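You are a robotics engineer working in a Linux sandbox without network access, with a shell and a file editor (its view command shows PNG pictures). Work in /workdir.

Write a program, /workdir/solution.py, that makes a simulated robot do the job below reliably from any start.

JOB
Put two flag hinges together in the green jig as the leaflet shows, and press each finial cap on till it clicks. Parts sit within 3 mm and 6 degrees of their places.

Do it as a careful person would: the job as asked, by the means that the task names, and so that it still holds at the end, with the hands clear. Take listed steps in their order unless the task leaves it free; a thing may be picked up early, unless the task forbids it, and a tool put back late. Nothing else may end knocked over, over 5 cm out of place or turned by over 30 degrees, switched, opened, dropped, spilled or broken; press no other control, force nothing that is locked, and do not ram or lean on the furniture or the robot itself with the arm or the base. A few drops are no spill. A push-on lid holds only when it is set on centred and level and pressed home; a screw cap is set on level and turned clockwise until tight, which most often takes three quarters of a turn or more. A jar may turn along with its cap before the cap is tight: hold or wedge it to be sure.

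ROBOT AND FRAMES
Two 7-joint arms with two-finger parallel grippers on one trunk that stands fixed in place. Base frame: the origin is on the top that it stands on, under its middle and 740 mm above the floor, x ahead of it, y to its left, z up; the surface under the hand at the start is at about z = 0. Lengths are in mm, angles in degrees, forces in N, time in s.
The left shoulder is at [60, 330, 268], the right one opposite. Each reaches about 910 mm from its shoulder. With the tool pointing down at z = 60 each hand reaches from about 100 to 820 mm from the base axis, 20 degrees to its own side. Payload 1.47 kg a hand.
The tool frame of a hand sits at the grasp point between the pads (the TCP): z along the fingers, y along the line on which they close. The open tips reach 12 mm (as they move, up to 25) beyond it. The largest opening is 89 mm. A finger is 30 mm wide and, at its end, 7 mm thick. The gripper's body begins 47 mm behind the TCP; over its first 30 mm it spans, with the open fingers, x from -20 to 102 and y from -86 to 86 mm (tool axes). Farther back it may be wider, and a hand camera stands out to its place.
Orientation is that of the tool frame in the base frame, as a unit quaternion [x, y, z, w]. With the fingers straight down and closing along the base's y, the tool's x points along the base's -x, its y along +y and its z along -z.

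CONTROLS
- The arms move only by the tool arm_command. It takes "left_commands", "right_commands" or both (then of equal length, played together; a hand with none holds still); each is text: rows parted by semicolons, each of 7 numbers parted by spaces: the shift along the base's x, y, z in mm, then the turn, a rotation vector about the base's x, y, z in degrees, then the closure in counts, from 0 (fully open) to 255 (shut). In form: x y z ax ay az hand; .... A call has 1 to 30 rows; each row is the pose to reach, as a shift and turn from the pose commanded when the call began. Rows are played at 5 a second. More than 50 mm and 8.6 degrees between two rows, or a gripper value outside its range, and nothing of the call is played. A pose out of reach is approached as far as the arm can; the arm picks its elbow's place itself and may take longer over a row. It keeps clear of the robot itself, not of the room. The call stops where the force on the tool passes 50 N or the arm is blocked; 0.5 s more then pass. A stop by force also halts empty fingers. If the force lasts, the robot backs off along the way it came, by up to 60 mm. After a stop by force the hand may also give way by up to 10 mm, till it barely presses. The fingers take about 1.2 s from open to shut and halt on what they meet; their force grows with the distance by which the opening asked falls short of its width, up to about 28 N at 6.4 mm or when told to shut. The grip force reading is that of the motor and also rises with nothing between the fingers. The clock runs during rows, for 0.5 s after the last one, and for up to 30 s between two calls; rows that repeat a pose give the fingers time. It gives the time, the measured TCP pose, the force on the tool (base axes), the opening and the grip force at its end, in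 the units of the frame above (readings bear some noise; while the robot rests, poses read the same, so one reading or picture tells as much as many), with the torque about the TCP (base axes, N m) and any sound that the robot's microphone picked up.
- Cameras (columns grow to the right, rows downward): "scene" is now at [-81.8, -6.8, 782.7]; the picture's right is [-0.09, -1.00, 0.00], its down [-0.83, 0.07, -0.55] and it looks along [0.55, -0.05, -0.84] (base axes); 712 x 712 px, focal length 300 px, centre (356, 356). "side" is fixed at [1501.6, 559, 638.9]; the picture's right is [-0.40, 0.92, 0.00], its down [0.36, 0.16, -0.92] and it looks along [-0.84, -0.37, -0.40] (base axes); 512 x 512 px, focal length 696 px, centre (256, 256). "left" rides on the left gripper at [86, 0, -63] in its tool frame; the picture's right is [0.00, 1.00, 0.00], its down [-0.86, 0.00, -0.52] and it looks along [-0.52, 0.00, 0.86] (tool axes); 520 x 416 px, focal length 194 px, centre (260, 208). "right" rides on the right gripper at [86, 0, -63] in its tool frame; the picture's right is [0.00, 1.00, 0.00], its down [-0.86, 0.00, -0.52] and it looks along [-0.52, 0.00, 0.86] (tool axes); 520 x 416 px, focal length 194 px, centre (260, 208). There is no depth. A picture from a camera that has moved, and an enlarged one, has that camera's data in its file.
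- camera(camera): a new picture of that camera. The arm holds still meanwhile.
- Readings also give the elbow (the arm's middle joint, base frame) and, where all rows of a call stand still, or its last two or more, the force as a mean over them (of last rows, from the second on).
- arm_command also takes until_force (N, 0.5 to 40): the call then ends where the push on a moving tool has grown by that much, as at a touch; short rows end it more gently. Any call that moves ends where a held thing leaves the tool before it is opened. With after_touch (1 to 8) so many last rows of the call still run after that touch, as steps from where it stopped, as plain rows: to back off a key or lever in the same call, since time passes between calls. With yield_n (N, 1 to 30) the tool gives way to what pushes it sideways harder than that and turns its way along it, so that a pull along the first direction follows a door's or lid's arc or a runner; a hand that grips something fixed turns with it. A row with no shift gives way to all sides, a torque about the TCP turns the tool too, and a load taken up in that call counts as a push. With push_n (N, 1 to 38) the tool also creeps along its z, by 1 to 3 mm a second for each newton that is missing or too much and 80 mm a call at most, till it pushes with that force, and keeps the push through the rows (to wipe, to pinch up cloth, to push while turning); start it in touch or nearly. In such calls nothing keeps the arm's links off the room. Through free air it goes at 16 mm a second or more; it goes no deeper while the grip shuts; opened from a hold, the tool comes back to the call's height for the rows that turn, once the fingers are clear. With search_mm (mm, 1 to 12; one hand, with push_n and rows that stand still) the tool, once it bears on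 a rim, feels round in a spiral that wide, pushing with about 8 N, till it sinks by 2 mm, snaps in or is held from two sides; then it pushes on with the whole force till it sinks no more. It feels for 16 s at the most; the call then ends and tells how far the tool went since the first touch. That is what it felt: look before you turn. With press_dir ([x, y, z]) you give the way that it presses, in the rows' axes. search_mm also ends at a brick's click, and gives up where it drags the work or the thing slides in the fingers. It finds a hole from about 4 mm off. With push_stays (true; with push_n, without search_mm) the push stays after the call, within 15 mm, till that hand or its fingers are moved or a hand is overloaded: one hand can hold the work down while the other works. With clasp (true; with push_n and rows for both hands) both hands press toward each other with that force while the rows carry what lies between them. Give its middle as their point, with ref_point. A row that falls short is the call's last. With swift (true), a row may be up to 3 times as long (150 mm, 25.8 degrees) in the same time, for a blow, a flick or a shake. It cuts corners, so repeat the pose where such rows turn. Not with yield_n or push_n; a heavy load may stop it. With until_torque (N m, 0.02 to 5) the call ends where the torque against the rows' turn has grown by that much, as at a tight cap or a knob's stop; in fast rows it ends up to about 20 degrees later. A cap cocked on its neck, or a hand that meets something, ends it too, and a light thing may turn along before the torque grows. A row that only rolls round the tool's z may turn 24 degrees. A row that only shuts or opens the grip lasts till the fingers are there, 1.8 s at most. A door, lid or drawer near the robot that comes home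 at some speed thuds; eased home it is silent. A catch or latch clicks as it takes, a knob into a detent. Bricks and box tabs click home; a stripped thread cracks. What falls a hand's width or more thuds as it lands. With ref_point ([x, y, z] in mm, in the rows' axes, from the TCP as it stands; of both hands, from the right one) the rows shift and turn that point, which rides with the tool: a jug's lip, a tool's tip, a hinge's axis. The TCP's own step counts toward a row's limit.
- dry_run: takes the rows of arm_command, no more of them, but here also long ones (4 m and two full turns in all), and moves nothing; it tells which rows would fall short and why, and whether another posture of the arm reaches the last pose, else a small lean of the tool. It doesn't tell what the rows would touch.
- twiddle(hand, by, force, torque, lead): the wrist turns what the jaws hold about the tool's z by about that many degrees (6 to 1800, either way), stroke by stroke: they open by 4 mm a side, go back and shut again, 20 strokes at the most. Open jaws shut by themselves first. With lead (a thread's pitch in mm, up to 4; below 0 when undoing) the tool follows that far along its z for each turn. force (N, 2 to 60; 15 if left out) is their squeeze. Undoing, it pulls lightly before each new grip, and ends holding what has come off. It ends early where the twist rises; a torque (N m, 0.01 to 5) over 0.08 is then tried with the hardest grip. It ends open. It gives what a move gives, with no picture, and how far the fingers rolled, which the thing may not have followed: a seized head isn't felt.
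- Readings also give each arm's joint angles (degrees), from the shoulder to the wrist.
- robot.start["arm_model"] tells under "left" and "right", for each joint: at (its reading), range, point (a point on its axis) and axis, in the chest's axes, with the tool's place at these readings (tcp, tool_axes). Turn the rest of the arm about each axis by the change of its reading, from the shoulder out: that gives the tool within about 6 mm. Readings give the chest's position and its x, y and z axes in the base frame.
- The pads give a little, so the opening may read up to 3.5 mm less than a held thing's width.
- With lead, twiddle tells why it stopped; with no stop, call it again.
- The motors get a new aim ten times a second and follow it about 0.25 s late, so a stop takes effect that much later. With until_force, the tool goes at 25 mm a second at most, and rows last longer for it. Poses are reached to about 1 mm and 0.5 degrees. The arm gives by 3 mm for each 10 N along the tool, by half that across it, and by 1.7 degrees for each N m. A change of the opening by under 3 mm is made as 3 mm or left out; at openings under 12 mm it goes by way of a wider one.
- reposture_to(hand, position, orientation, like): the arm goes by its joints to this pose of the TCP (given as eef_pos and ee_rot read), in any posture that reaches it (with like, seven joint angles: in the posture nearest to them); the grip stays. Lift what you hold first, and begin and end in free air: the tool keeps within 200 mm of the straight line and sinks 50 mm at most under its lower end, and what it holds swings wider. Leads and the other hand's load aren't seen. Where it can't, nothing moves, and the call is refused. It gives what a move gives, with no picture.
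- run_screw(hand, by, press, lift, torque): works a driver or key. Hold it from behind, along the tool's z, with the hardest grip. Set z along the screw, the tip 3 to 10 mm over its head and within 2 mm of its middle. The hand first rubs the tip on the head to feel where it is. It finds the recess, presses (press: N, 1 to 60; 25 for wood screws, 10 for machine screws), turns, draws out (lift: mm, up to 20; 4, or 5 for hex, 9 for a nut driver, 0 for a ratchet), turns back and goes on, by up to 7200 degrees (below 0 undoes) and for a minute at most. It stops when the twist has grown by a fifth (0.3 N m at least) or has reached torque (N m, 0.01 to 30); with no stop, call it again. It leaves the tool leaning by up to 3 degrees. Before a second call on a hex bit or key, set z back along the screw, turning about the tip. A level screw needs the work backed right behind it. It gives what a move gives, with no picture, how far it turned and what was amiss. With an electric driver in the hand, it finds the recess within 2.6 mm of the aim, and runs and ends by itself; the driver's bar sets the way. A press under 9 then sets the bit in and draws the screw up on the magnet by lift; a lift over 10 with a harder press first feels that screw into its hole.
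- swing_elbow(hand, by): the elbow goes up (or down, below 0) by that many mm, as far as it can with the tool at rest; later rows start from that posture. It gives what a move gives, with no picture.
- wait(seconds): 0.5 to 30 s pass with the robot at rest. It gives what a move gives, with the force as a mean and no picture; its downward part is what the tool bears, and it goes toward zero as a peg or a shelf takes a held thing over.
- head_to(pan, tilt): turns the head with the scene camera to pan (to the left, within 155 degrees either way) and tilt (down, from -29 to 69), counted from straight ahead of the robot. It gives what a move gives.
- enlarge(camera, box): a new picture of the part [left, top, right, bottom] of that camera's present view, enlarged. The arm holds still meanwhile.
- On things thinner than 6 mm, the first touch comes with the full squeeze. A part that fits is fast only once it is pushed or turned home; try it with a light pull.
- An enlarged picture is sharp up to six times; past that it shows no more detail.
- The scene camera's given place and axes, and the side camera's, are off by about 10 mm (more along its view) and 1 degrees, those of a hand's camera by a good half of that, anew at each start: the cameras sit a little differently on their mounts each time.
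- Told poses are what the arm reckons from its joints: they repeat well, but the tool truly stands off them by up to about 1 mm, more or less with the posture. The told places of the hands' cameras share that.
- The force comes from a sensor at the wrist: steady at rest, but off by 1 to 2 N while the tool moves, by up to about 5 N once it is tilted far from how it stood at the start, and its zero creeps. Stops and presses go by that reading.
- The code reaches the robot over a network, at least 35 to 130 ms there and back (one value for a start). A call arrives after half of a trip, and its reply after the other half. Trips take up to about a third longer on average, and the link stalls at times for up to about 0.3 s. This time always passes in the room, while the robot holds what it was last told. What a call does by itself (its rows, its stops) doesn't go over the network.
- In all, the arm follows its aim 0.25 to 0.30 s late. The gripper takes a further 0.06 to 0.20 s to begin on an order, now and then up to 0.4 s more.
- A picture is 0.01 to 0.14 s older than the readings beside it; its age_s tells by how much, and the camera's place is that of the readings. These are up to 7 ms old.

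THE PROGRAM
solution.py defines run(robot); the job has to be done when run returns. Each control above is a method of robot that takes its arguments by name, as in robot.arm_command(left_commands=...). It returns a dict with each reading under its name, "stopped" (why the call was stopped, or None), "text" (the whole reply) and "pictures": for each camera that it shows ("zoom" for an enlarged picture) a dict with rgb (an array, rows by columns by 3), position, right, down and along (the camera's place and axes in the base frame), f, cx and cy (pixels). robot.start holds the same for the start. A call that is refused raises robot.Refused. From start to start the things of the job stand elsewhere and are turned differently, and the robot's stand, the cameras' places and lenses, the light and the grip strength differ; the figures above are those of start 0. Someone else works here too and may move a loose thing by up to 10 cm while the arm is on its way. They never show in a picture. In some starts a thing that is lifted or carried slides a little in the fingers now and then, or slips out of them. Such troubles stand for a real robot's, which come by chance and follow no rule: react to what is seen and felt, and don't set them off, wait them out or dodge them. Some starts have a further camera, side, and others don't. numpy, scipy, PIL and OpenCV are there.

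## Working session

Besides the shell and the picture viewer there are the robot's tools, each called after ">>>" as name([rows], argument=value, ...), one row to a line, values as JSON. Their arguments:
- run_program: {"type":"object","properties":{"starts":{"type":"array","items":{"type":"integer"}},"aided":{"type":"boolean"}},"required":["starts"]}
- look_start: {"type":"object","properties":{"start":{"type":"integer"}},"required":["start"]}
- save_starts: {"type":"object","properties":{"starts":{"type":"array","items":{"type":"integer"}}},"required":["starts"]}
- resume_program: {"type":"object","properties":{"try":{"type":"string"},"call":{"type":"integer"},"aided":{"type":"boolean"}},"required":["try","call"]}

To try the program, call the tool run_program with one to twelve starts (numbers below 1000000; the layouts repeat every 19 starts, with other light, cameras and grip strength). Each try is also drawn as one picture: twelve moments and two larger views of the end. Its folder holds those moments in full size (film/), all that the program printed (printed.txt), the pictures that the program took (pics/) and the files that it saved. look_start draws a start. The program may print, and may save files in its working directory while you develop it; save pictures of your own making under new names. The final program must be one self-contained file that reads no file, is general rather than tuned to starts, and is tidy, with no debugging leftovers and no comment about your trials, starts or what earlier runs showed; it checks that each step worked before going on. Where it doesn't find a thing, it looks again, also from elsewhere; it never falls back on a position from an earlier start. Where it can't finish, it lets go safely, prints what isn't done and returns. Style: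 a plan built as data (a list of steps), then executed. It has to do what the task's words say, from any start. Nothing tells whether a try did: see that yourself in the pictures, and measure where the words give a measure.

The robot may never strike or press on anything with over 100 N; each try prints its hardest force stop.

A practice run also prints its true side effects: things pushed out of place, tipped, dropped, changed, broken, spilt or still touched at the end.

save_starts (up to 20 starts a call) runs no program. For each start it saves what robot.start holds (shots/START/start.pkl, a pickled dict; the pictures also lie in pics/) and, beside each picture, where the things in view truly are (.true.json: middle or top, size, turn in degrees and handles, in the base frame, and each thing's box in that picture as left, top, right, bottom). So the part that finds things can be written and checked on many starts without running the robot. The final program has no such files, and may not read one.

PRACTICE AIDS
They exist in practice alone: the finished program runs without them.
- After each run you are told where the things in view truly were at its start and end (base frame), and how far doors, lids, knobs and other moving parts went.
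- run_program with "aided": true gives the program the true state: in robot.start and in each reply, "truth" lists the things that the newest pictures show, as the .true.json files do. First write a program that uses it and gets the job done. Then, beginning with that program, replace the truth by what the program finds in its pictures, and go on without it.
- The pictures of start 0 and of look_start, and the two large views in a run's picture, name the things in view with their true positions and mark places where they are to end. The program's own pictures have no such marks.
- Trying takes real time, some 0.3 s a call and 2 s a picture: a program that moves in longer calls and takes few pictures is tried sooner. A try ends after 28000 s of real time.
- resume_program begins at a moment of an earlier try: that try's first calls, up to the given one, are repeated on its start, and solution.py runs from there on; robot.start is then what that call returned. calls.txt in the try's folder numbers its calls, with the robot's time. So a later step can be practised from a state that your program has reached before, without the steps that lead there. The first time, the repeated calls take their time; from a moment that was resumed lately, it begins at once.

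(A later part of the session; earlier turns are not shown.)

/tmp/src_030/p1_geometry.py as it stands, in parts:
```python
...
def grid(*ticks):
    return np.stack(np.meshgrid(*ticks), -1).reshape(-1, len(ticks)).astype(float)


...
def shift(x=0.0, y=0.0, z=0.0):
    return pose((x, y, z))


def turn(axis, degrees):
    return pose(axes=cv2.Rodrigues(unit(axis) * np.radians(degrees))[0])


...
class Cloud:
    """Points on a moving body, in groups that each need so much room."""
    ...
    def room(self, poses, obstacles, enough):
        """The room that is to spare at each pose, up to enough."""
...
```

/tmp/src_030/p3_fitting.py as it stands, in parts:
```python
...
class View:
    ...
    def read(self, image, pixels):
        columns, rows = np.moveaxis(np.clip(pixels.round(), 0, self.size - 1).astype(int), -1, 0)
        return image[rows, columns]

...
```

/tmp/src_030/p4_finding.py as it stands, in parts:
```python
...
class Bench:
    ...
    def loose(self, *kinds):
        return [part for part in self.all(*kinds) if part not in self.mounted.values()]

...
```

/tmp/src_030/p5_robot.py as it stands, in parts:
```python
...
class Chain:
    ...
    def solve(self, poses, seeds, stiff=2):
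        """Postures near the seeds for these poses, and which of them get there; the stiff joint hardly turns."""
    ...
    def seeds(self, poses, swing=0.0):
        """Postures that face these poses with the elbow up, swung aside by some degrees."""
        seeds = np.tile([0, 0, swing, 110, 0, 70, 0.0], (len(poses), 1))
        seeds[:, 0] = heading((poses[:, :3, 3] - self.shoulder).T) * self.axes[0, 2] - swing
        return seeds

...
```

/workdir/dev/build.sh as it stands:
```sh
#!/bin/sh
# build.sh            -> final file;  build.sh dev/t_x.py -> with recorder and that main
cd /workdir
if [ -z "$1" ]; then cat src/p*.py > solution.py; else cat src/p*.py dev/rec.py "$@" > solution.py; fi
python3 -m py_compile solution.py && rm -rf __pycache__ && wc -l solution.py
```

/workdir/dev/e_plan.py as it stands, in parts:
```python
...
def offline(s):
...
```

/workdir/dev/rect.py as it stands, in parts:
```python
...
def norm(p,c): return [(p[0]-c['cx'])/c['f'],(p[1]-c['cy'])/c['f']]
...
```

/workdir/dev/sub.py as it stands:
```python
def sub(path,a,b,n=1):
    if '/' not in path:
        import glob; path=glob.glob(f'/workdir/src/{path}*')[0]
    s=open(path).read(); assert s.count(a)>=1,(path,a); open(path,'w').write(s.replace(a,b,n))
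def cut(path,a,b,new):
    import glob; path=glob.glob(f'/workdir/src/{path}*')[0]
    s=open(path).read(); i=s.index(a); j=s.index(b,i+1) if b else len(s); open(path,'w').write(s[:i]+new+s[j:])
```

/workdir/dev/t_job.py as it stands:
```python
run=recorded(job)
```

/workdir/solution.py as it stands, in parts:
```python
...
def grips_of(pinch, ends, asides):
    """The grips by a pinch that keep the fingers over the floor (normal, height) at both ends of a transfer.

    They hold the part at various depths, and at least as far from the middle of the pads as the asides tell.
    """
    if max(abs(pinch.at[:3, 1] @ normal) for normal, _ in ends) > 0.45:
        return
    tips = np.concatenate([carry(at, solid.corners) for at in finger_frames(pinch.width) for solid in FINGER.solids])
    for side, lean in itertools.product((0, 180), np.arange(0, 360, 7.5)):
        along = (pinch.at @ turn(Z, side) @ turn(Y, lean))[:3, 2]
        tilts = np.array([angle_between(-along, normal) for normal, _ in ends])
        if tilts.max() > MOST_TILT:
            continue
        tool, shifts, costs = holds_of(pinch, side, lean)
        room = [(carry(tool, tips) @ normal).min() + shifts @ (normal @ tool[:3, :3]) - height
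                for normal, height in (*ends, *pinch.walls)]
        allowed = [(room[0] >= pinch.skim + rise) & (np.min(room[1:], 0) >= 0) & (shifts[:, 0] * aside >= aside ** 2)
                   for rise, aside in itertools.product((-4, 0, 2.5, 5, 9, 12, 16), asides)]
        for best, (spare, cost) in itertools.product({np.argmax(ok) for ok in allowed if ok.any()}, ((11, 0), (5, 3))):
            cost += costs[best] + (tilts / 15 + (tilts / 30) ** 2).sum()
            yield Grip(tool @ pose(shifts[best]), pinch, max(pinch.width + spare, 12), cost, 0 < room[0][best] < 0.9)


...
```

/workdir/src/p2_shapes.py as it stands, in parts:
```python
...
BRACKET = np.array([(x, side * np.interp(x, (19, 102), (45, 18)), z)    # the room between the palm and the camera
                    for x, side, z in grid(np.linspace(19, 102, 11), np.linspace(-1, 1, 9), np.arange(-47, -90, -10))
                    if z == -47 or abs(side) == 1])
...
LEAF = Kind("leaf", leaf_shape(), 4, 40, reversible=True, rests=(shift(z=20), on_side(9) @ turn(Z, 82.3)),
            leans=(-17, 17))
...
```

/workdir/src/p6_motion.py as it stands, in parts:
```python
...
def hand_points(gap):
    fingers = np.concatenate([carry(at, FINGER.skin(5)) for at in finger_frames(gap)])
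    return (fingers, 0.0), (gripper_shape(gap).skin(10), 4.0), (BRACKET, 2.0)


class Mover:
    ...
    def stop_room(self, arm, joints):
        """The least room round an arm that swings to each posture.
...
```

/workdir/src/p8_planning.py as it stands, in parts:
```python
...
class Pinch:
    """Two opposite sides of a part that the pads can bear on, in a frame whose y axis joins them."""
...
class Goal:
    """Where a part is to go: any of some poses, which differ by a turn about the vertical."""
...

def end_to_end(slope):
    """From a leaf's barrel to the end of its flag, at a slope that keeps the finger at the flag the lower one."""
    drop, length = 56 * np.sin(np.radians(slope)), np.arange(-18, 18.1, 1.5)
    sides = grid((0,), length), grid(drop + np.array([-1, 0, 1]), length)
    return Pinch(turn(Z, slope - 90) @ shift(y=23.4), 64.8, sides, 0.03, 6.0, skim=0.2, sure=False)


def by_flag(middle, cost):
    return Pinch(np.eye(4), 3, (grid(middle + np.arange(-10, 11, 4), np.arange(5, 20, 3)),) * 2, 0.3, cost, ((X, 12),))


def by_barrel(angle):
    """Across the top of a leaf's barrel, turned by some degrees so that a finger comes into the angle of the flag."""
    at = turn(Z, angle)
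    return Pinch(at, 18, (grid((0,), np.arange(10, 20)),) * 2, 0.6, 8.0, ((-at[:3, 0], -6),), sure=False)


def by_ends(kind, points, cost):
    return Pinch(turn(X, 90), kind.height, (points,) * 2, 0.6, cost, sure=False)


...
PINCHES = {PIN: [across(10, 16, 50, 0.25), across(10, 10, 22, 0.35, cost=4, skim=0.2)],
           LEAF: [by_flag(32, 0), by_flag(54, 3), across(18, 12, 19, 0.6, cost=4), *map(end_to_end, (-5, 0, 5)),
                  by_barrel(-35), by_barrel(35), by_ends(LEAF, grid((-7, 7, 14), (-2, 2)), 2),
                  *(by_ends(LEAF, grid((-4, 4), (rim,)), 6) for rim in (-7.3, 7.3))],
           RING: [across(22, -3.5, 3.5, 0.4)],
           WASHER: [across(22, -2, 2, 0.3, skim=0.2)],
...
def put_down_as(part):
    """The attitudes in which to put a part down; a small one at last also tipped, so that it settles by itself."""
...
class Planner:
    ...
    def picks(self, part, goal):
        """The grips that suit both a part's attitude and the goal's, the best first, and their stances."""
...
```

```bash
cd /workdir && diff /tmp/src_030/p8_planning.py src/p8_planning.py | grep '^>' | cut -c1-130; cat > /tmp/b.py <<'E'
__name__='x'
exec(open('/workdir/dev/e_plan.py').read())
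F=offline(18); M=F.mover
part=min(F.bench.loose(LEAF),key=lambda p:np.linalg.norm(p.middle-[183,325,20]))
rest=put_down_as(part)[0]; goal=Goal(rest[None],0.2)
grips,pick=F.planner.picks(part,goal); arm=F.rig.arms[1]
F.bench.things.remove(part); rows=[]
for g in grips:
    at=part.at@g.at
    if g.pinch.width!=64.8 or g.opening<75 or not(-.6<at[0,2]<-.2) or at[0,0]<0: continue
    r=[Cloud(gr).room(at[None],[F.bench.jig],10)[0] for gr in (hand_points(64.8)[0],*hand_points(g.opening))]
    rows.append((round(at[0,2],2),-min(r),PINCHES[LEAF].index(g.pinch),np.round(r,1).tolist(),at))
rows.sort(key=lambda r:r[:2]); seen={}
for r in rows:
    seen[r[0]]=seen.get(r[0],0)+1
    if seen[r[0]]<=4:
        at=r[-1]; out=[]
        for s in (0,-45,45,-65,65,-85,85):
            q,ok=arm.chain.solve(at[None],arm.chain.seeds(at[None],s)); out.append('%.0f'%M.stop_room(arm,q)[0] if ok[0] else '-')
        print(r[0],r[2],r[3],at[:3,3].round(),out)
E
python3 /tmp/b.py
```

```text
>     drop, length = 56 * np.sin(np.radians(slope)), np.arange(-18, 18.1, 1.5)
> def by_barrel(angle):
>     """Across the top of a leaf's barrel, turned by some degrees so that a finger comes into the angle of the flag."""
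>     at = turn(Z, angle)
>     return Pinch(at, 18, (grid((0,), np.arange(10, 20)),) * 2, 0.6, 8.0, ((-at[:3, 0], -6),), sure=False)
> 
> 
>                   by_barrel(-35), by_barrel(35), by_ends(LEAF, grid((-7, 7, 14), (-2, 2)), 2),
>                    for rise, aside in itertools.product((-4, 0, 2.5, 5, 9, 12, 16, 27), asides)]
-0.5 4 [5.1, 4.5, -7.0, -2.3] [181. 326.  40.] ['6', '-16', '33', '-16', '33', '-11', '33']
-0.5 4 [4.8, 4.9, -7.1, -2.3] [180. 326.  38.] ['6', '-16', '33', '-16', '33', '-10', '33']
-0.5 5 [4.6, 3.9, -7.6, 1.1] [182. 326.  40.] ['7', '-11', '33', '-12', '33', '-9', '33']
-0.5 4 [1.0, 1.9, -8.1, -2.4] [185. 326.  40.] ['10', '-12', '33', '-13', '33', '-8', '33']
-0.49 3 [3.3, 2.7, -6.2, -4.2] [178. 327.  38.] ['6', '-18', '33', '-18', '33', '-11', '33']
-0.49 3 [3.8, 2.9, -6.3, -4.4] [179. 326.  40.] ['6', '-18', '33', '-19', '33', '-12', '33']
-0.49 3 [0.2, -0.9, -6.8, -4.1] [181. 326.  36.] ['9', '-15', '33', '-15', '33', '-8', '33']
-0.49 3 [-0.2, 1.8, -6.8, -4.7] [184. 326.  40.] ['9', '-15', '33', '-16', '33', '-10', '33']
-0.38 4 [5.1, 4.8, -1.2, 0.3] [178. 326.  39.] ['-16', '-34', '18', '-37', '30', '-35', '33']
-0.38 3 [3.4, 3.4, 1.6, -2.3] [177. 327.  39.] ['-15', '-35', '20', '-36', '33', '-34', '33']
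-0.38 3 [3.6, 2.5, 1.7, -2.8] [176. 327.  37.] ['-15', '-34', '20', '-35', '33', '-33', '33']
-0.38 3 [0.5, -0.5, -2.0, -2.9] [179. 326.  36.] ['-12', '-31', '24', '-33', '33', '-31', '33']
-0.26 4 [5.2, 4.6, 5.6, 1.6] [175. 326.  37.] ['-31', '-51', '-2', '-56', '10', '-57', '10']
-0.26 5 [4.5, 3.9, 1.6, 3.5] [177. 326.  37.] ['-32', '-52', '-4', '-56', '7', '-57', '11']
-0.26 4 [4.9, 5.2, 6.3, 1.5] [176. 326.  39.] ['-32', '-52', '-2', '-56', '9', '-57', '10']
-0.26 5 [4.0, 4.7, 1.2, 3.4] [177. 326.  39.] ['-33', '-53', '-5', '-57', '6', '-58', '11']
```

```bash
cd /workdir && cat > /tmp/e.py <<'E'
exec(open('/workdir/dev/sub.py').read())
sub('p8','(-4, 0, 2.5, 5, 9, 12, 16, 27)','(-4, 0, 2.5, 5, 9, 12, 16)')
cut('p8','def end_to_end(slope):','def by_flag','''def end_to_end(slope, z0=-12, z1=12, least=0.03):
    """From a leaf's barrel to the end of its flag, at a slope that keeps the finger at the flag the lower one."""
    drop, length = 56 * np.sin(np.radians(slope)), np.arange(z0, z1 + 1)
    sides = grid((0,), length), grid(drop + np.array([-1, 0, 1]), length)
    return Pinch(turn(Z, slope - 90) @ shift(y=23.4), 64.8, sides, least, 6.0, skim=0.2, sure=False)


''')
sub('p8','''                  by_barrel(-35), by_barrel(35), by_ends(LEAF, grid((-7, 7, 14), (-2, 2)), 2),
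''','''                  end_to_end(0, 9, 19, 0.6), *map(by_barrel, (-35, 35)), by_ends(LEAF, grid((-7, 7, 14), (-2, 2)), 2),
''')
E
python3 /tmp/e.py; python3 /tmp/a.py | head -30
```

```text
[181.65 302.33  20.     0.     0.    86.71]
4572 True
picks:
picks:
right 6 75.8 0.5 jig 10 10.0 [-0.38, 0.02, -0.92] [0.92, -0.05, -0.38] [176.0, 326.0, 50.0] cost 12.8 6.4
right 6 69.8 0.5 jig 10 10.0 [-0.38, 0.02, -0.92] [0.92, -0.05, -0.38] [176.0, 326.0, 50.0] cost 15.8 6.4
```

```bash
cd /workdir && (OMP_NUM_THREADS=1 python3 dev/e_plan.py 18 0 1 2 3 4 5 6 7 > /tmp/pa.txt 2>&1 & OMP_NUM_THREADS=1 python3 dev/e_plan.py 8 9 10 11 12 13 14 15 16 17 > /tmp/pb.txt 2>&1; wait; cat /tmp/pa.txt /tmp/pb.txt | cut -c1-330)
```

```text
Still running in the background as job /tmp/bash_jobs.1000/394de0e8a82d (pid 10658).
```

```bash
cd /workdir && cat src/p0_head.py src/p5_robot.py src/p7_looking.py
```

```text
"""Puts two flag hinges together in the green jig."""

import itertools
import re
from collections.abc import Callable
from contextlib import contextmanager, suppress
from dataclasses import dataclass, replace
from functools import cached_property, lru_cache

import cv2
import numpy as np
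from scipy.spatial.transform import Rotation


# ---------------------------------------------------------------- the robot

WIDEST = 88.9
LINK_RADIUS = 48.0
REFUSED = "the robot refused the move"


class Trouble(Exception):
    """A step did not work out."""


def seen_from(picture, at):
    return {**picture, "position": at[:3, 3], "right": at[:3, 0], "along": at[:3, 2]}


class Chain:
    """The kinematics of one arm, for many postures at a time."""

    def __init__(self, start, side):
        model, origin, axes = start["arm_model"][side], start["chest position"], np.array(start["chest axes"])
        self.zero = np.array(model["at"], float)
        self.points = np.array(model["point"]) @ axes + origin
        self.axes = unit(np.array(model["axis"]) @ axes)
        self.crosses = [np.cross(np.eye(3), axis) for axis in self.axes]
        tool_axes = np.array(model["tool_axes"]) @ axes
        self.tool = frame(np.array(model["tcp"]) @ axes + origin, tool_axes[2], tool_axes[0])
        self.shoulder = self.points[1]
        low, high = np.array(model["range"], float).T
        self.low, self.high = low + [10, 10, 10, 43, 10, 10, 14], high - [10, 10, 10, 14, 10, 25, 14]

    def forward(self, joints):
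        """The tool's poses, and a point on each joint's axis and its direction."""
        angles = np.radians(joints - self.zero)[:, :, None, None]
        turned, moved = np.tile(np.eye(3), (len(joints), 1, 1)), np.zeros((len(joints), 3))
        points, axes = [], []
        for j, cross in enumerate(self.crosses):
            points.append(turned @ self.points[j] + moved)
            axes.append(turned @ self.axes[j])
            turned = turned @ (np.eye(3) + np.sin(angles[:, j]) * cross + (1 - np.cos(angles[:, j])) * (cross @ cross))
            moved = points[-1] - turned @ self.points[j]
        poses = np.tile(np.eye(4), (len(joints), 1, 1))
        poses[:, :3, :3], poses[:, :3, 3] = turned, moved
        return poses @ self.tool, np.stack(points, 1), np.stack(axes, 1)

    def solve(self, poses, seeds, stiff=2):
        """Postures near the seeds for these poses, and which of them get there; the stiff joint hardly turns."""
        joints = np.array(seeds, float)
        ease = np.where(np.arange(7) == stiff, 0.1, 1.0)
        open_ = np.arange(len(joints))
        for _ in range(40):
            at, points, axes = self.forward(joints[open_])
            spin = Rotation.from_matrix(poses[open_, :3, :3] @ at[:, :3, :3].transpose(0, 2, 1)).as_rotvec()
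            error = np.hstack([(poses[open_, :3, 3] - at[:, :3, 3]) / 300, spin])
            slopes = np.concatenate([np.cross(axes, at[:, None, :3, 3] - points) / 300, axes], 2) * ease[:, None]
            system = slopes.transpose(0, 2, 1) @ slopes + 1e-3 * np.eye(6)
            step = np.degrees(slopes @ np.linalg.solve(system, error[..., None]))[..., 0] * ease
            moved = joints[open_] + step * 20 / np.maximum(np.abs(step).max(1, keepdims=True), 20)
            moved[:, 6] = (moved[:, 6] + 180) % 360 - 180
            moved[:, :6] = np.clip(moved[:, :6], self.low[:6], self.high[:6])
            joints[open_] = moved
            open_ = open_[np.abs(error).max(1) > 1e-3]
            if not len(open_):
                break
        reached = (joints[:, 6] > self.low[6]) & (joints[:, 6] < self.high[6])
        reached[open_] = False
        return joints, reached

    def seeds(self, poses, swing=0.0):
        """Postures that face these poses with the elbow up, swung aside by some degrees."""
        seeds = np.tile([0, 0, swing, 110, 0, 70, 0.0], (len(poses), 1))
        seeds[:, 0] = heading((poses[:, :3, 3] - self.shoulder).T) * self.axes[0, 2] - swing
        return seeds

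    def to_wrist(self, joints):
        """The way from the shoulder to the wrist, seen from above."""
        return (self.forward(joints)[1][:, 5] - self.shoulder)[:, :2]

    def facing(self, joints):
        """By how many degrees the arm points inward."""
        return heading(self.to_wrist(joints).T) * self.axes[0, 2]

    def spine(self, joints):
        """Points along the middle of the links' housings, from the shoulder to the flange."""
        tool, points, axes = self.forward(joints)
        _, shoulder, upper, elbow, _, wrist, _ = points.transpose(1, 0, 2)
        across = axes.transpose(1, 0, 2) * self.axes[0, 2]
        up, back = unit(upper - shoulder), -tool[:, :3, 2]
        fore = axes[:, 4] * np.sign(((elbow - wrist) * axes[:, 4]).sum(1, keepdims=True))
        return np.array([
            shoulder + 70 * across[1], shoulder + 70 * across[1] + 120 * up, shoulder + 160 * up, shoulder + 270 * up,
            elbow + 15 * across[3], elbow - 75 * across[3], wrist + 260 * fore - 70 * across[3], wrist + 235 * fore,
            wrist + 110 * fore, wrist + 65 * fore + 38 * across[5], wrist + 38 * across[5], wrist - 22 * across[5],
            tool[:, :3, 3] + 250 * back, tool[:, :3, 3] + 170 * back])


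class Arm:
    """One arm with its gripper and camera."""

    def __init__(self, rig, side):
        self.rig, self.side = rig, side
        self.chain = Chain(rig.robot.start, side)
        self.first_picture = rig.robot.start["pictures"][side]
        self.camera = inverse(self.at) @ View(self.first_picture, Mount()).told
        self.mount = Mount(carry(inverse(self.camera), 8 * Z))
        self.aim, self.closure = self.at, 0     # what it was last told
        self.load, self.grip = None, None       # the part in its fingers, in the tool frame, and how it took it

    def reading(self, name):
        return np.array(self.rig.readings[f"{self.side}_{name}"], float)

    @property
    def at(self):
        return pose(self.reading("eef_pos"), Rotation.from_quat(self.reading("ee_rot")).as_matrix())

    @property
    def joints(self):
        return self.reading("joint angles")

    @property
    def gap(self):
        return float(self.reading("finger_gap"))

    def spans(self, width):
        return max(width - 4.5, 1.4) < self.gap < width + 2.5

    def holds(self):
        return self.load is not None and self.gap > max(1.4, 0.4 * self.grip.pinch.width)

    def body(self):
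        """The arm as it stands, from the shoulder out to the fingers."""
        spine, links = self.chain.spine(self.joints[None])[:, 0], Shape(1).tube(66, -100, 56, at=pose(self.chain.shoulder))
        for a, b in zip(spine, spine[1:]):
            beyond = 0.6 * LINK_RADIUS * unit(b - a)
            links.rod(a - beyond, b + beyond, LINK_RADIUS)
        return [obstacle(links), obstacle(gripper_shape(round(self.gap)), self.at),
                *(obstacle(FINGER, self.at @ at) for at in finger_frames(self.gap))]

    def note_aim(self, target, strayed):
        there = distance(self.at, target) < 2.5 and np.linalg.norm(rotation_vector(self.at, target)) < 1.5
        self.aim = target if there and not strayed else self.at

    def play(self, poses, **options):
        """Moves through the poses; tells why it stopped early, if it did."""
        for first in range(0, len(poses), 30):
            some = poses[first:first + 30]
            rows = [(*(p[:3, 3] - self.aim[:3, 3]), *rotation_vector(self.aim, p)) for p in some]
            text = "; ".join(" ".join(f"{v:.2f}" for v in row) + f" {self.closure}" for row in rows)
            stopped = self.rig.call("arm_command", **{f"{self.side}_commands": text}, **options)
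            self.note_aim(some[-1], stopped or "push_n" in options)
            if stopped:
                return stopped
        return None

    def line(self, target, step=25.0, **options):
        """Moves straight to a pose, by step mm a row."""
        return self.play(between(self.aim, target, step), **options)

    def bear_on(self, step):
        """Shifts the aim of a hand that leans on something, and so stands off its aim."""
        aim = pose(step) @ self.aim
        stopped = self.play([aim])
        self.aim = self.at if stopped else aim
        return stopped

    def set_gap(self, gap):
        self.closure = int(np.clip(round(255 * (1 - gap / WIDEST)), 0, 255))
        return self.play([self.aim])

    def swing(self, joints, target):
        """Goes by the joints to a pose."""
        stopped = self.rig.call("reposture_to", hand=self.side, position=target[:3, 3].tolist(), like=joints.tolist(),
                                orientation=Rotation.from_matrix(target[:3, :3]).as_quat().tolist())
        self.note_aim(target, stopped)
        return stopped

    def whole_view(self):
        """The camera as it stands now, to tell what it would see."""
        return View(seen_from(self.first_picture, self.at @ self.camera), self.mount, self.rig.bodies())

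    def view(self, point=None, radius=None):
        """A picture from the hand's camera: all of it, or enlarged to so many mm round a point."""
        if point is None:
            picture = self.rig.robot.camera(camera=self.side)["pictures"][self.side]
        else:
            whole = self.whole_view()
            half = whole.size / 2 * np.clip(2 * radius * whole.scale(point) / whole.size[1], 1 / 6, 1)
            middle = np.clip(whole.project(point), half, whole.size - half)
            box = np.round([*(middle - half), *(middle + half)]).astype(int).tolist()
            picture = self.rig.robot.enlarge(camera=self.side, box=box)["pictures"]["zoom"]
        return View(picture, self.mount, self.rig.bodies())

    def in_hand(self, view, robot_parts):
        """The same view in the tool's frame."""
        return View(seen_from(view.picture, self.camera), self.mount, robot_parts)


class Rig:
    """The robot, with its latest readings."""

    def __init__(self, robot):
        self.robot = robot
        self.readings = dict(robot.start)
        self.clicks = 0         # how many it has heard
        self.arms = [Arm(self, "left"), Arm(self, "right")]

    def call(self, control, **arguments):
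        try:
            self.readings.update(getattr(self.robot, control)(**arguments))
        except self.robot.Refused:
            return REFUSED
        self.clicks += bool(re.search("heard:.*(snap|click)", self.readings["text"]))
        return self.readings["stopped"]

    def other(self, arm):
        return self.arms[arm is self.arms[0]]

    def bodies(self):
        return [*TRUNK, *self.arms[0].body(), *self.arms[1].body()]


# ---------------------------------------------------------------- looking round

TILE = 180.0            # the radius of one picture when the bench is searched


class Lookout:
    """Takes the cameras round the bench and keeps what is known of it up to date."""

    def __init__(self, mover):
        self.mover, self.rig, self.bench = mover, mover.rig, mover.bench
        self.examined = set()

    def calibrate(self, arm):
        """Learns from its fingers how a hand's camera sits."""
        for roll in (arm.joints[6], 0, 80, -80):
            self.mover.roll(arm, roll)
            views, fingers = [], []
            for gap in (22, WIDEST):
                arm.set_gap(gap)
                for at in finger_frames(arm.gap):
                    views.append(arm.in_hand(arm.view(carry(arm.at @ at, (0, 3, -20)), 36), []))
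                    fingers.append(obstacle(FINGER, at))
            if fit_mount(views, fingers) > 0.7:
                return
            arm.mount.error = np.eye(4)
        raise Trouble(f"the {arm.side} camera does not make out its fingers")

    def all_round(self, arm):
        """Views to all sides from where a hand is."""
        views = []
        for roll in np.copysign(125, arm.joints[6]) * np.array([1, 0, -1]):
            self.mover.roll(arm, roll)
            views.append(arm.view())
        return views

    def note_fixtures(self, views):
        """Adds the fixtures that are not known yet and show in these views; gives the new boards."""
        if self.bench.missing([JIG]):
            jig = self.bench.find_fixture(views, JIG, 250 * X, 650)
            if not jig:
                return []
            self.bench.things.append(jig)
        known = self.bench.all(*BOARDS)
        for kind in self.bench.missing([LEAFLET]) + [PIN_BOARD] * (len(BOARDS) - len(known)):
            self.bench.things += filter(None, [self.bench.find_fixture(views, kind, self.bench.jig.middle, 560)])
        return [board for board in self.bench.all(*BOARDS) if board not in known]

    def find_fixtures(self, views):
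        """Finds the fixtures in these views, or else from elsewhere; gives the new boards."""
        boards = self.note_fixtures(views) if views else []
        for point in ((400, 0, 0), (350, 350, 0), (350, -350, 0), (650, 200, 0), (650, -200, 0)):
            if len(self.bench.all(*FIXTURES)) < len(FIXTURES):
                with suppress(Trouble):
                    views = views[-5:] + [self.mover.face(np.array(point), 560).view()]
                    boards += self.note_fixtures(views)
        return boards

    def views_of(self, point, away, radius, count=2, arms=()):
        """Views of a place from different sides, by one hand."""
        views = []
        for _ in range(count):
            arms = [self.mover.face(point, away, [view.eye for view in views], arms)]
            views.append(arms[0].view(point, radius))
        return views

    def true_up(self, arm):
        """Learns from the jig just where a hand's camera points."""
        jig = self.bench.jig
        views = self.views_of(jig.middle, 420, 160, 3, [arm])
        trial, before = jig.placed(jig.at), arm.mount.error
        fit(views, {trial: ON_TOP_NEARLY}, self.bench.all(LEAFLET), {arm.mount: SWIVEL},
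            blurs=(8, 6, 5, 4, 3, 3, 2, 2, 1.5, 1.5, 1, 1))
        if agreement(views, trial, self.bench.all(LEAFLET)) < 0.45:
            arm.mount.error = before
        else:
            jig.at = level_poses(np.array([[*trial.at[:2, 3], heading(trial.at[:, 0])]]))[0]

    def inspect(self, board):
        views = self.views_of(board.middle, 420, 160)
        self.bench.identify(views, board)
        self.bench.update(views)

    def get_bearings(self):
        """Finds the fixtures before an arm swings, and sets up both cameras."""
        for arm in self.rig.arms:
            self.mover.rise(arm)
        for arm in self.rig.arms:
            self.calibrate(arm)
        boards = self.find_fixtures([view for arm in self.rig.arms for view in self.all_round(arm)])
        if self.bench.missing([JIG]):
            raise Trouble("the green jig is not to be seen")
        for arm in sorted(self.rig.arms, key=lambda arm: -np.linalg.norm(arm.chain.shoulder - self.bench.jig.middle)):
            with suppress(Trouble):
                self.true_up(arm)
        for board in boards:
            with suppress(Trouble):
                self.inspect(board)

    def overlooks(self, arm, point):
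        """Whether a hand's camera has a good view of the bench round a point."""
        whole = arm.whole_view()
        around = point + grid((-110, 0, 110), (-110, 0, 110), (0,))
        return angle_between(whole.eye - point, Z) < 36 and whole.sees(around, self.bench.all(LEAFLET)).all()

    def comb(self, stations, kinds, away):
        """Looks at each station from two sides till no part of these kinds is missing."""
        pending = [(station, []) for station in stations]
        while pending and self.lacks(kinds):
            first, earlier = pending[0]
            try:
                arm = self.mover.face(first, away, [view.eye for view in earlier])
            except Trouble:
                pending.pop(0)
                continue
            eye = arm.whole_view().eye
            for station, views in pending[:8]:
                fresh = all(angle_between(view.eye - station, eye - station) > 15 for view in views)
                if self.bench.missing(kinds) and (station is first or fresh and self.overlooks(arm, station)):
                    views.append(arm.view(station, TILE))
                    if len(views) == 2:
                        self.bench.update(views)
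            pending = [entry for entry in pending if len(entry[1]) < 2]

    def take_stock(self, kinds, middle):
        """Makes sure of where the parts of these kinds are; searches outward from a point for those that are missing."""
        if len(self.bench.all(*BOARDS)) < len(BOARDS):
            for board in self.find_fixtures([]):
                self.inspect(board)
        jig = self.bench.jig
        for centre, counts, away in ((middle, (5, 3), 470), (jig.middle, (6, 4), 380), (jig.middle, (7, 5), 470)):
            ticks = (205 * (np.arange(count) - (count - 1) / 2) for count in counts)
            stations = centre * [1, 1, 0] + grid(*ticks, (10,)) @ jig.at[:3, :3].T
            self.comb(sorted(stations, key=lambda station: np.linalg.norm(station - middle)), kinds, away)
            self.follow_up(kinds)

    def follow_up(self, kinds):
        """Takes a close look at what looked most like the parts that are missing."""
        suspects = sorted(self.bench.suspects, key=lambda part: -part.score - (part.kind in self.bench.missing(kinds)))
        done = []
        for suspect in suspects:
            new = all(np.linalg.norm(suspect.middle - part.middle) > 20 for part in done + self.bench.all(*PARTS))
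            if new and len(done) < 4 and self.lacks(kinds):
                self.examine(suspect)
                done.append(suspect)
        self.bench.suspects = []

    def examine(self, part):
        """Takes a close look at a part and at what is round it."""
        self.examined.add(part)
        with suppress(Trouble):
            self.bench.update(self.views_of(part.middle, 290, 125), part)
        log("examined", desc(part), part in self.bench.things)

    def lacks(self, kinds):
        """Whether a part of these kinds is missing, once those that were not made out well have had a close look."""
        for _ in range(12):
            doubtful = [part for part in self.bench.loose(*PARTS) if part not in self.examined
                        and (0 < part.score < 2 * PART_SEEN or part.kind is CAP or part.at[2, 2] < 0.999)]
            if doubtful and not self.bench.missing(kinds):
                self.examine(max(doubtful, key=lambda part: part.shape.radius))
        return bool(self.bench.missing(kinds))
```

```bash
cat /tmp/pa.txt /tmp/pb.txt | cut -c1-330 | head -40
```

```text
18: r:leaf*64.8/30 l:pin/9 r:pin/6 l:leaf/21 l:leaf/11 l:ring/12 r:ring/9 r:leaf/13 l:leaf*3/33 r:leaf/16 l:sher/11 l:sher/8 l:cap/19 r:cap*18/21 l:cap/16 310s
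0: r:pin/5 r:pin/5 l:leaf/8 l:leaf/11 l:ring/5 l:ring/18 r:leaf/5 r:leaf/9 r:sher/7 r:sher/7 l:cap/17 l:cap/18 38s
1: l:pin/3 l:pin/3 l:leaf/10 l:leaf/11 l:ring/6 l:ring/5 l:leaf/4 l:leaf/4 l:sher/5 l:sher/5 l:cap/16 l:cap*18/20 l:cap/16 31s
2: l:pin/7 r:pin/6 l:leaf/13 l:leaf/9 l:ring/9 l:ring/16 l:leaf/22 r:leaf*64.8/22 l:leaf/8 l:sher/9 l:sher/8 r:cap/24 r:cap*28/32 r:cap/20 132s
3: l:cap*18/29 l:pin/8 r:pin/6 l:leaf/11 l:leaf/15 r:ring/13 l:ring/10 l:leaf/5 l:leaf/6 l:sher/9 r:sher/10 r:cap/20 l:cap*28/52 r:cap/20 124s
4: l:cap*18/24 r:pin/6 r:pin/6 l:leaf/9 r:leaf/12 l:ring/7 r:ring/11 r:leaf/8 l:leaf*64.8/33 l:leaf/9 r:sher/7 r:sher/8 r:cap/16 r:cap/17 103s
5: r:cap*27.8/33 r:pin/6 r:pin/3 l:leaf/11 r:leaf*64.8/22 r:leaf/10 l:ring/10 r:ring/5 l:leaf*3/24 r:leaf/7 r:leaf*40/43 r:leaf*64.8/33 r:leaf/7 r:sher/7 r:sher/5 r:cap/18 r:cap*18/22 r:cap/17 170s
6: r:ring*22/12 r:pin/6 r:pin/4 l:leaf/9 r:leaf/10 r:ring/9 l:ring/6 r:leaf*64.8/17 l:leaf/6 l:leaf*64.8/76 l:leaf*64.8/29 l:leaf/4 r:sher/7 r:sher/6 l:cap/19 r:cap*28/28 r:cap/18 137s
7: r:ring*22/10 r:pin/6 r:pin/3 l:leaf/13 l:leaf/17 l:ring/8 r:ring/5 l:leaf/14 l:leaf/10 r:sher/7 r:sher/5 r:cap/22 r:cap/23 175s
8: l:pin/4 l:pin/4 l:leaf/8 l:leaf/11 l:ring/5 r:ring/7 l:leaf/21 l:leaf*64.8/28 r:leaf/5 l:sher/7 r:sher/7 l:cap/18 l:cap*18/21 r:cap/17 34s
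9: r:pin/8 r:pin/6 l:leaf/11 l:leaf/15 l:ring/8 r:ring/9 l:leaf/4 l:leaf/6 r:sher/9 r:sher/11 r:cap/25 r:cap*27.8/37 r:cap/19 126s
10: r:ring*22/18 l:pin/8 r:pin/6 l:leaf/10 r:leaf/9 l:ring/10 r:ring/7 l:leaf/14 l:leaf/8 l:sher/9 l:sher/8 l:cap/17 l:cap*18/36 l:cap/16 90s
11: r:pin/6 r:pin/3 l:leaf/11 r:leaf/8 r:ring/11 r:ring/5 l:leaf/11 r:leaf*40/42 l:leaf*64.8/30 r:leaf/4 r:sher/7 r:sher/5 r:cap*28/28 l:cap/19 r:cap*28/35 l:cap/19 114s
12: r:pin/8 r:pin/8 l:leaf/8 l:leaf/15 l:ring/9 r:ring*22/25 l:ring/8 l:leaf/4 l:leaf/6 r:sher/10 r:sher/11 r:cap*18/21 l:cap/16 l:cap*18/21 l:cap/17 104s
13: r:ring*22/13 l:pin/10 r:pin/7 l:leaf/21 l:leaf/11 r:ring/12 r:ring/8 l:leaf*3/16 r:leaf/12 l:leaf/10 l:sher/12 l:sher/8 r:cap/20 r:cap*18/24 l:cap/17 177s
14: r:cap*28/25 l:pin/8 r:pin/6 l:leaf/11 l:leaf/11 l:ring/11 r:ring/7 l:leaf/9 l:leaf*64.8/31 l:leaf/8 l:sher/9 l:sher/8 l:cap/17 r:cap*28/29 l:cap/17 92s
15: l:pin/6 r:pin/5 l:leaf/9 l:leaf/13 l:ring/6 r:ring/7 l:leaf/3 l:leaf*64.8/34 l:leaf/5 l:sher/7 l:sher/7 l:cap/16 r:cap*18/27 r:cap/19 38s
16: r:pin/8 r:pin/8 l:leaf/9 l:leaf/17 l:ring/6 r:ring/32 l:leaf/5 l:leaf*64.8/30 l:leaf/8 r:sher/9 r:sher/9 l:cap/17 l:cap/17 106s
17: l:pin/3 l:pin/3 l:leaf/8 l:leaf/14 l:ring/5 l:ring/7 l:leaf/12 r:leaf*64.8/41 l:leaf/12 l:sher/5 l:sher/5 l:cap*18/22 l:cap/18 l:cap*29.3/36 r:cap/17 56s
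```

```bash
cd /workdir && sh dev/build.sh dev/t_job.py
df -h /workdir | tail -1; du -sh runs
```

```text
2735 solution.py
/dev/vda        252G  5.6G   76G   7% /
3.9G	runs
```

>>> run_program(starts=[75,78,79,81,83,85], aided=true)

```text
start 75: the program ran to its end; ended at 1415 s after 718 calls; force stops 1, the hardest at 55 N; side effects: none; picture: runs/031_start75/film.png
truly, at the start (base frame, mm): headed hinge pin middle [239.0, 43.0, 60.0], turned -91.0 degrees; flag leaf middle [183.0, 325.0, 20.0], turned 87.0 degrees; flag leaf middle [128.0, 588.0, 20.0], turned 99.0 degrees; red thrust ring middle [323.0, 293.0, 4.0], turned 119.0 degrees; brass washer middle [238.0, -59.0, 28.0], turned -91.0 degrees; headed hinge pin middle [239.0, -7.0, 60.0], turned -91.0 degrees; flag leaf middle [277.0, 662.0, 20.0], turned -19.0 degrees; flag leaf middle [306.0, 421.0, 32.0], turned 92.0 degrees; red thrust ring middle [268.0, -70.0, 20.0], turned 42.0 degrees; brass washer middle [237.0, -107.0, 28.0], turned -91.0 degrees; black finial cap middle [323.0, 214.0, 9.0], turned 162.0 degrees; black finial cap middle [103.0, 93.0, 9.0], turned 90.0 degrees; flag hinge pair leaflet middle [507.0, 201.0, 133.0], turned -96.0 degrees; wooden leaf board middle [271.0, 515.0, 13.0], turned -103.0 degrees; wooden pin board middle [273.0, -30.0, 17.0], turned -91.0 degrees
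truly, at the end (base frame, mm): headed hinge pin middle [225.0, 318.0, 64.0], turned -146.0 degrees; flag leaf middle [225.0, 206.0, 86.0], turned 90.0 degrees; flag leaf middle [225.0, 294.0, 86.0], turned -90.0 degrees; red thrust ring middle [225.0, 183.0, 62.0], turned 156.0 degrees; brass washer middle [225.0, 318.0, 108.0], turned -135.0 degrees; headed hinge pin middle [225.0, 183.0, 64.0], turned -106.0 degrees; flag leaf middle [225.0, 159.0, 38.0], turned -90.0 degrees; flag leaf middle [225.0, 341.0, 38.0], turned 90.0 degrees; red thrust ring middle [226.0, 318.0, 62.0], turned -107.0 degrees; brass washer middle [225.0, 183.0, 108.0], turned 167.0 degrees; black finial cap middle [225.0, 183.0, 125.0], turned 175.0 degrees; black finial cap middle [225.0, 318.0, 125.0], turned 50.0 degrees

start 78: the program ran to its end; ended at 896 s after 432 calls; force stops 0; side effects: none; picture: runs/031_start78/film.png
truly, at the start (base frame, mm): headed hinge pin middle [227.0, 65.0, 60.0], turned -117.0 degrees; flag leaf middle [218.0, 719.0, 20.0], turned -141.0 degrees; flag leaf middle [380.0, 582.0, 20.0], turned 36.0 degrees; red thrust ring middle [395.0, 388.0, 4.0], turned -49.0 degrees; brass washer middle [181.0, -26.0, 28.0], turned -117.0 degrees; headed hinge pin middle [204.0, 20.0, 60.0], turned -117.0 degrees; flag leaf middle [146.0, 266.0, 20.0], turned -128.0 degrees; flag leaf middle [214.0, 342.0, 20.0], turned -90.0 degrees; red thrust ring middle [333.0, 375.0, 4.0], turned -73.0 degrees; brass washer middle [159.0, -69.0, 28.0], turned -117.0 degrees; black finial cap middle [178.0, 211.0, 9.0], turned 37.0 degrees; black finial cap middle [167.0, 146.0, 9.0], turned 160.0 degrees; flag hinge pair leaflet middle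 [552.0, 230.0, 133.0], turned -90.0 degrees; wooden pin board middle [225.0, -15.0, 17.0], turned -117.0 degrees; wooden leaf board middle [275.0, 580.0, 13.0], turned -90.0 degrees
truly, at the end (base frame, mm): headed hinge pin middle [275.0, 368.0, 64.0], turned -70.0 degrees; flag leaf middle [275.0, 208.0, 38.0], turned -90.0 degrees; flag leaf middle [275.0, 392.0, 38.0], turned 90.0 degrees; red thrust ring middle [275.0, 369.0, 62.0], turned -115.0 degrees; brass washer middle [275.0, 369.0, 108.0], turned -41.0 degrees; headed hinge pin middle [275.0, 232.0, 64.0], turned -135.0 degrees; flag leaf middle [275.0, 255.0, 86.0], turned 90.0 degrees; flag leaf middle [275.0, 345.0, 86.0], turned -90.0 degrees; red thrust ring middle [275.0, 232.0, 62.0], turned -55.0 degrees; brass washer middle [275.0, 232.0, 108.0], turned 3.0 degrees; black finial cap middle [275.0, 232.0, 125.0], turned -30.0 degrees; black finial cap middle [275.0, 368.0, 125.0], turned -48.0 degrees

start 79: the program ran to its end; ended at 1101 s after 449 calls; force stops 0; side effects: none; picture: runs/031_start79/film.png
truly, at the start (base frame, mm): headed hinge pin middle [177.0, 170.0, 60.0], turned -140.0 degrees; flag leaf middle [651.0, 549.0, 20.0], turned 124.0 degrees; flag leaf middle [566.0, 410.0, 20.0], turned 47.0 degrees; red thrust ring middle [8.0, 152.0, 4.0], turned -172.0 degrees; brass washer middle [99.0, 104.0, 28.0], turned -140.0 degrees; headed hinge pin middle [139.0, 138.0, 60.0], turned -140.0 degrees; flag leaf middle [355.0, 414.0, 20.0], turned 151.0 degrees; flag leaf middle [374.0, 223.0, 20.0], turned 173.0 degrees; red thrust ring middle [90.0, -61.0, 4.0], turned -157.0 degrees; brass washer middle [63.0, 73.0, 28.0], turned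 -140.0 degrees; black finial cap middle [219.0, 180.0, 16.0], turned -119.0 degrees; black finial cap middle [240.0, 303.0, 9.0], turned -108.0 degrees; wooden leaf board middle [534.0, 498.0, 13.0], turned -135.0 degrees; flag hinge pair leaflet middle [595.0, 170.0, 133.0], turned -142.0 degrees
truly, at the end (base frame, mm): headed hinge pin middle [384.0, 349.0, 64.0], turned -152.0 degrees; flag leaf middle [305.0, 269.0, 86.0], turned 45.0 degrees; flag leaf middle [272.0, 235.0, 38.0], turned -135.0 degrees; red thrust ring middle [385.0, 349.0, 62.0], turned 104.0 degrees; headed hinge pin middle [288.0, 252.0, 64.0], turned -164.0 degrees; flag leaf middle [401.0, 365.0, 38.0], turned 45.0 degrees; flag leaf middle [368.0, 332.0, 86.0], turned -135.0 degrees; red thrust ring middle [288.0, 252.0, 62.0], turned -132.0 degrees; brass washer middle [288.0, 252.0, 108.0], turned 100.0 degrees; black finial cap middle [384.0, 349.0, 125.0], turned 134.0 degrees; black finial cap middle [288.0, 252.0, 125.0], turned -23.0 degrees

start 81: the program ran to its end; ended at 1772 s after 743 calls; force stops 0; side effects: none; picture: runs/031_start81/film.png
truly, at the start (base frame, mm): headed hinge pin middle [472.0, -490.0, 60.0], turned -52.0 degrees; flag leaf middle [-55.0, -105.0, 20.0], turned -73.0 degrees; flag leaf middle [334.0, -175.0, 6.0], turned -20.0 degrees; red thrust ring middle [269.0, -322.0, 4.0], turned 17.0 degrees; brass washer middle [535.0, -571.0, 28.0], turned -52.0 degrees; headed hinge pin middle [503.0, -530.0, 60.0], turned -52.0 degrees; flag leaf middle [100.0, 5.0, 27.0], turned -105.0 degrees; flag leaf middle [62.0, -134.0, 32.0], turned -9.0 degrees; red thrust ring middle [427.0, -574.0, 4.0], turned 39.0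 degrees; brass washer middle [565.0, -608.0, 28.0], turned -52.0 degrees; black finial cap middle [489.0, -299.0, 9.0], turned -7.0 degrees; black finial cap middle [484.0, -426.0, 9.0], turned 102.0 degrees; flag hinge pair leaflet middle [459.0, -63.0, 133.0], turned -48.0 degrees; wooden pin board middle [544.0, -525.0, 17.0], turned -52.0 degrees; wooden leaf board middle [103.0, -132.0, 13.0], turned -46.0 degrees
truly, at the end (base frame, mm): headed hinge pin middle [288.0, -253.0, 64.0], turned -56.0 degrees; flag leaf middle [368.0, -333.0, 86.0], turned 135.0 degrees; flag leaf middle [305.0, -269.0, 86.0], turned -45.0 degrees; red thrust ring middle [289.0, -252.0, 62.0], turned 91.0 degrees; brass washer middle [289.0, -253.0, 108.0], turned 52.0 degrees; headed hinge pin middle [384.0, -349.0, 64.0], turned -43.0 degrees; flag leaf middle [401.0, -366.0, 38.0], turned -45.0 degrees; flag leaf middle [272.0, -236.0, 38.0], turned 135.0 degrees; red thrust ring middle [384.0, -349.0, 62.0], turned 47.0 degrees; brass washer middle [384.0, -349.0, 108.0], turned 7.0 degrees; black finial cap middle [384.0, -349.0, 125.0], turned -165.0 degrees; black finial cap middle [288.0, -253.0, 125.0], turned -102.0 degrees

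start 83: the program ran to its end; ended at 906 s after 391 calls; force stops 0; side effects: none; picture: runs/031_start83/film.png
truly, at the start (base frame, mm): headed hinge pin middle [445.0, -516.0, 60.0], turned -72.0 degrees; flag leaf middle [92.0, -190.0, 20.0], turned 139.0 degrees; flag leaf middle [16.0, -146.0, 20.0], turned 177.0 degrees; red thrust ring middle [686.0, -543.0, 4.0], turned 114.0 degrees; brass washer middle [476.0, -613.0, 28.0], turned -72.0 degrees; headed hinge pin middle [460.0, -563.0, 60.0], turned -72.0 degrees; flag leaf middle [285.0, -157.0, 20.0], turned -132.0 degrees; flag leaf middle [187.0, -234.0, 20.0], turned 179.0 degrees; red thrust ring middle [378.0, -350.0, 21.0], turned -89.0 degrees; brass washer middle [491.0, -659.0, 28.0], turned -72.0 degrees; black finial cap middle [503.0, -441.0, 9.0], turned 80.0 degrees; black finial cap middle [397.0, -449.0, 9.0], turned -91.0 degrees; flag hinge pair leaflet middle [560.0, -245.0, 133.0], turned -42.0 degrees; wooden pin board middle [500.0, -574.0, 17.0], turned -72.0 degrees; wooden leaf board middle [138.0, -103.0, 13.0], turned -45.0 degrees
truly, at the end (base frame, mm): headed hinge pin middle [288.0, -252.0, 64.0], turned -111.0 degrees; flag leaf middle [368.0, -332.0, 86.0], turned 135.0 degrees; flag leaf middle [401.0, -365.0, 38.0], turned -45.0 degrees; red thrust ring middle [384.0, -348.0, 62.0], turned -155.0 degrees; brass washer middle [288.0, -252.0, 108.0], turned -27.0 degrees; headed hinge pin middle [384.0, -348.0, 64.0], turned -45.0 degrees; flag leaf middle [271.0, -235.0, 38.0], turned 135.0 degrees; flag leaf middle [304.0, -269.0, 86.0], turned -45.0 degrees; red thrust ring middle [287.0, -252.0, 62.0], turned 143.0 degrees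; brass washer middle [385.0, -348.0, 108.0], turned 33.0 degrees; black finial cap middle [384.0, -348.0, 125.0], turned 139.0 degrees; black finial cap middle [288.0, -252.0, 125.0], turned -85.0 degrees

start 85: the program ran to its end; ended at 1139 s after 340 calls; force stops 0; side effects: none; picture: runs/031_start85/film.png
truly, at the start (base frame, mm): headed hinge pin middle [167.0, 165.0, 60.0], turned -134.0 degrees; flag leaf middle [323.0, 457.0, 20.0], turned 68.0 degrees; flag leaf middle [536.0, 558.0, 32.0], turned -54.0 degrees; red thrust ring middle [114.0, 52.0, 20.0], turned -129.0 degrees; brass washer middle [96.0, 92.0, 28.0], turned -134.0 degrees; headed hinge pin middle [132.0, 129.0, 60.0], turned -134.0 degrees; flag leaf middle [565.0, 620.0, 32.0], turned 66.0 degrees; flag leaf middle [478.0, 700.0, 20.0], turned -22.0 degrees; red thrust ring middle [210.0, -21.0, 4.0], turned -107.0 degrees; brass washer middle [63.0, 57.0, 28.0], turned -134.0 degrees; black finial cap middle [141.0, 235.0, 9.0], turned -133.0 degrees; black finial cap middle [320.0, 206.0, 9.0], turned -100.0 degrees; flag hinge pair leaflet middle [491.0, 79.0, 133.0], turned -132.0 degrees; wooden leaf board middle [483.0, 568.0, 13.0], turned -120.0 degrees; wooden pin board middle [142.0, 89.0, 17.0], turned -134.0 degrees
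truly, at the end (base frame, mm): headed hinge pin middle [384.0, 349.0, 64.0], turned 129.0 degrees; flag leaf middle [314.0, 470.0, 20.0], turned 36.0 degrees; flag leaf middle [536.0, 558.0, 32.0], turned -54.0 degrees; red thrust ring middle [114.0, 52.0, 20.0], turned -128.0 degrees; brass washer middle [96.0, 92.0, 28.0], turned -134.0 degrees; headed hinge pin middle [257.0, 295.0, 17.0], turned -138.0 degrees; flag leaf middle [565.0, 620.0, 32.0], turned 66.0 degrees; flag leaf middle [478.0, 700.0, 20.0], turned -22.0 degrees; red thrust ring middle [210.0, -21.0, 4.0], turned -107.0 degrees; brass washer middle [63.0, 57.0, 28.0], turned -134.0 degrees; black finial cap middle [141.0, 235.0, 9.0], turned -133.0 degrees; black finial cap middle [320.0, 206.0, 9.0], turned -100.0 degrees
```

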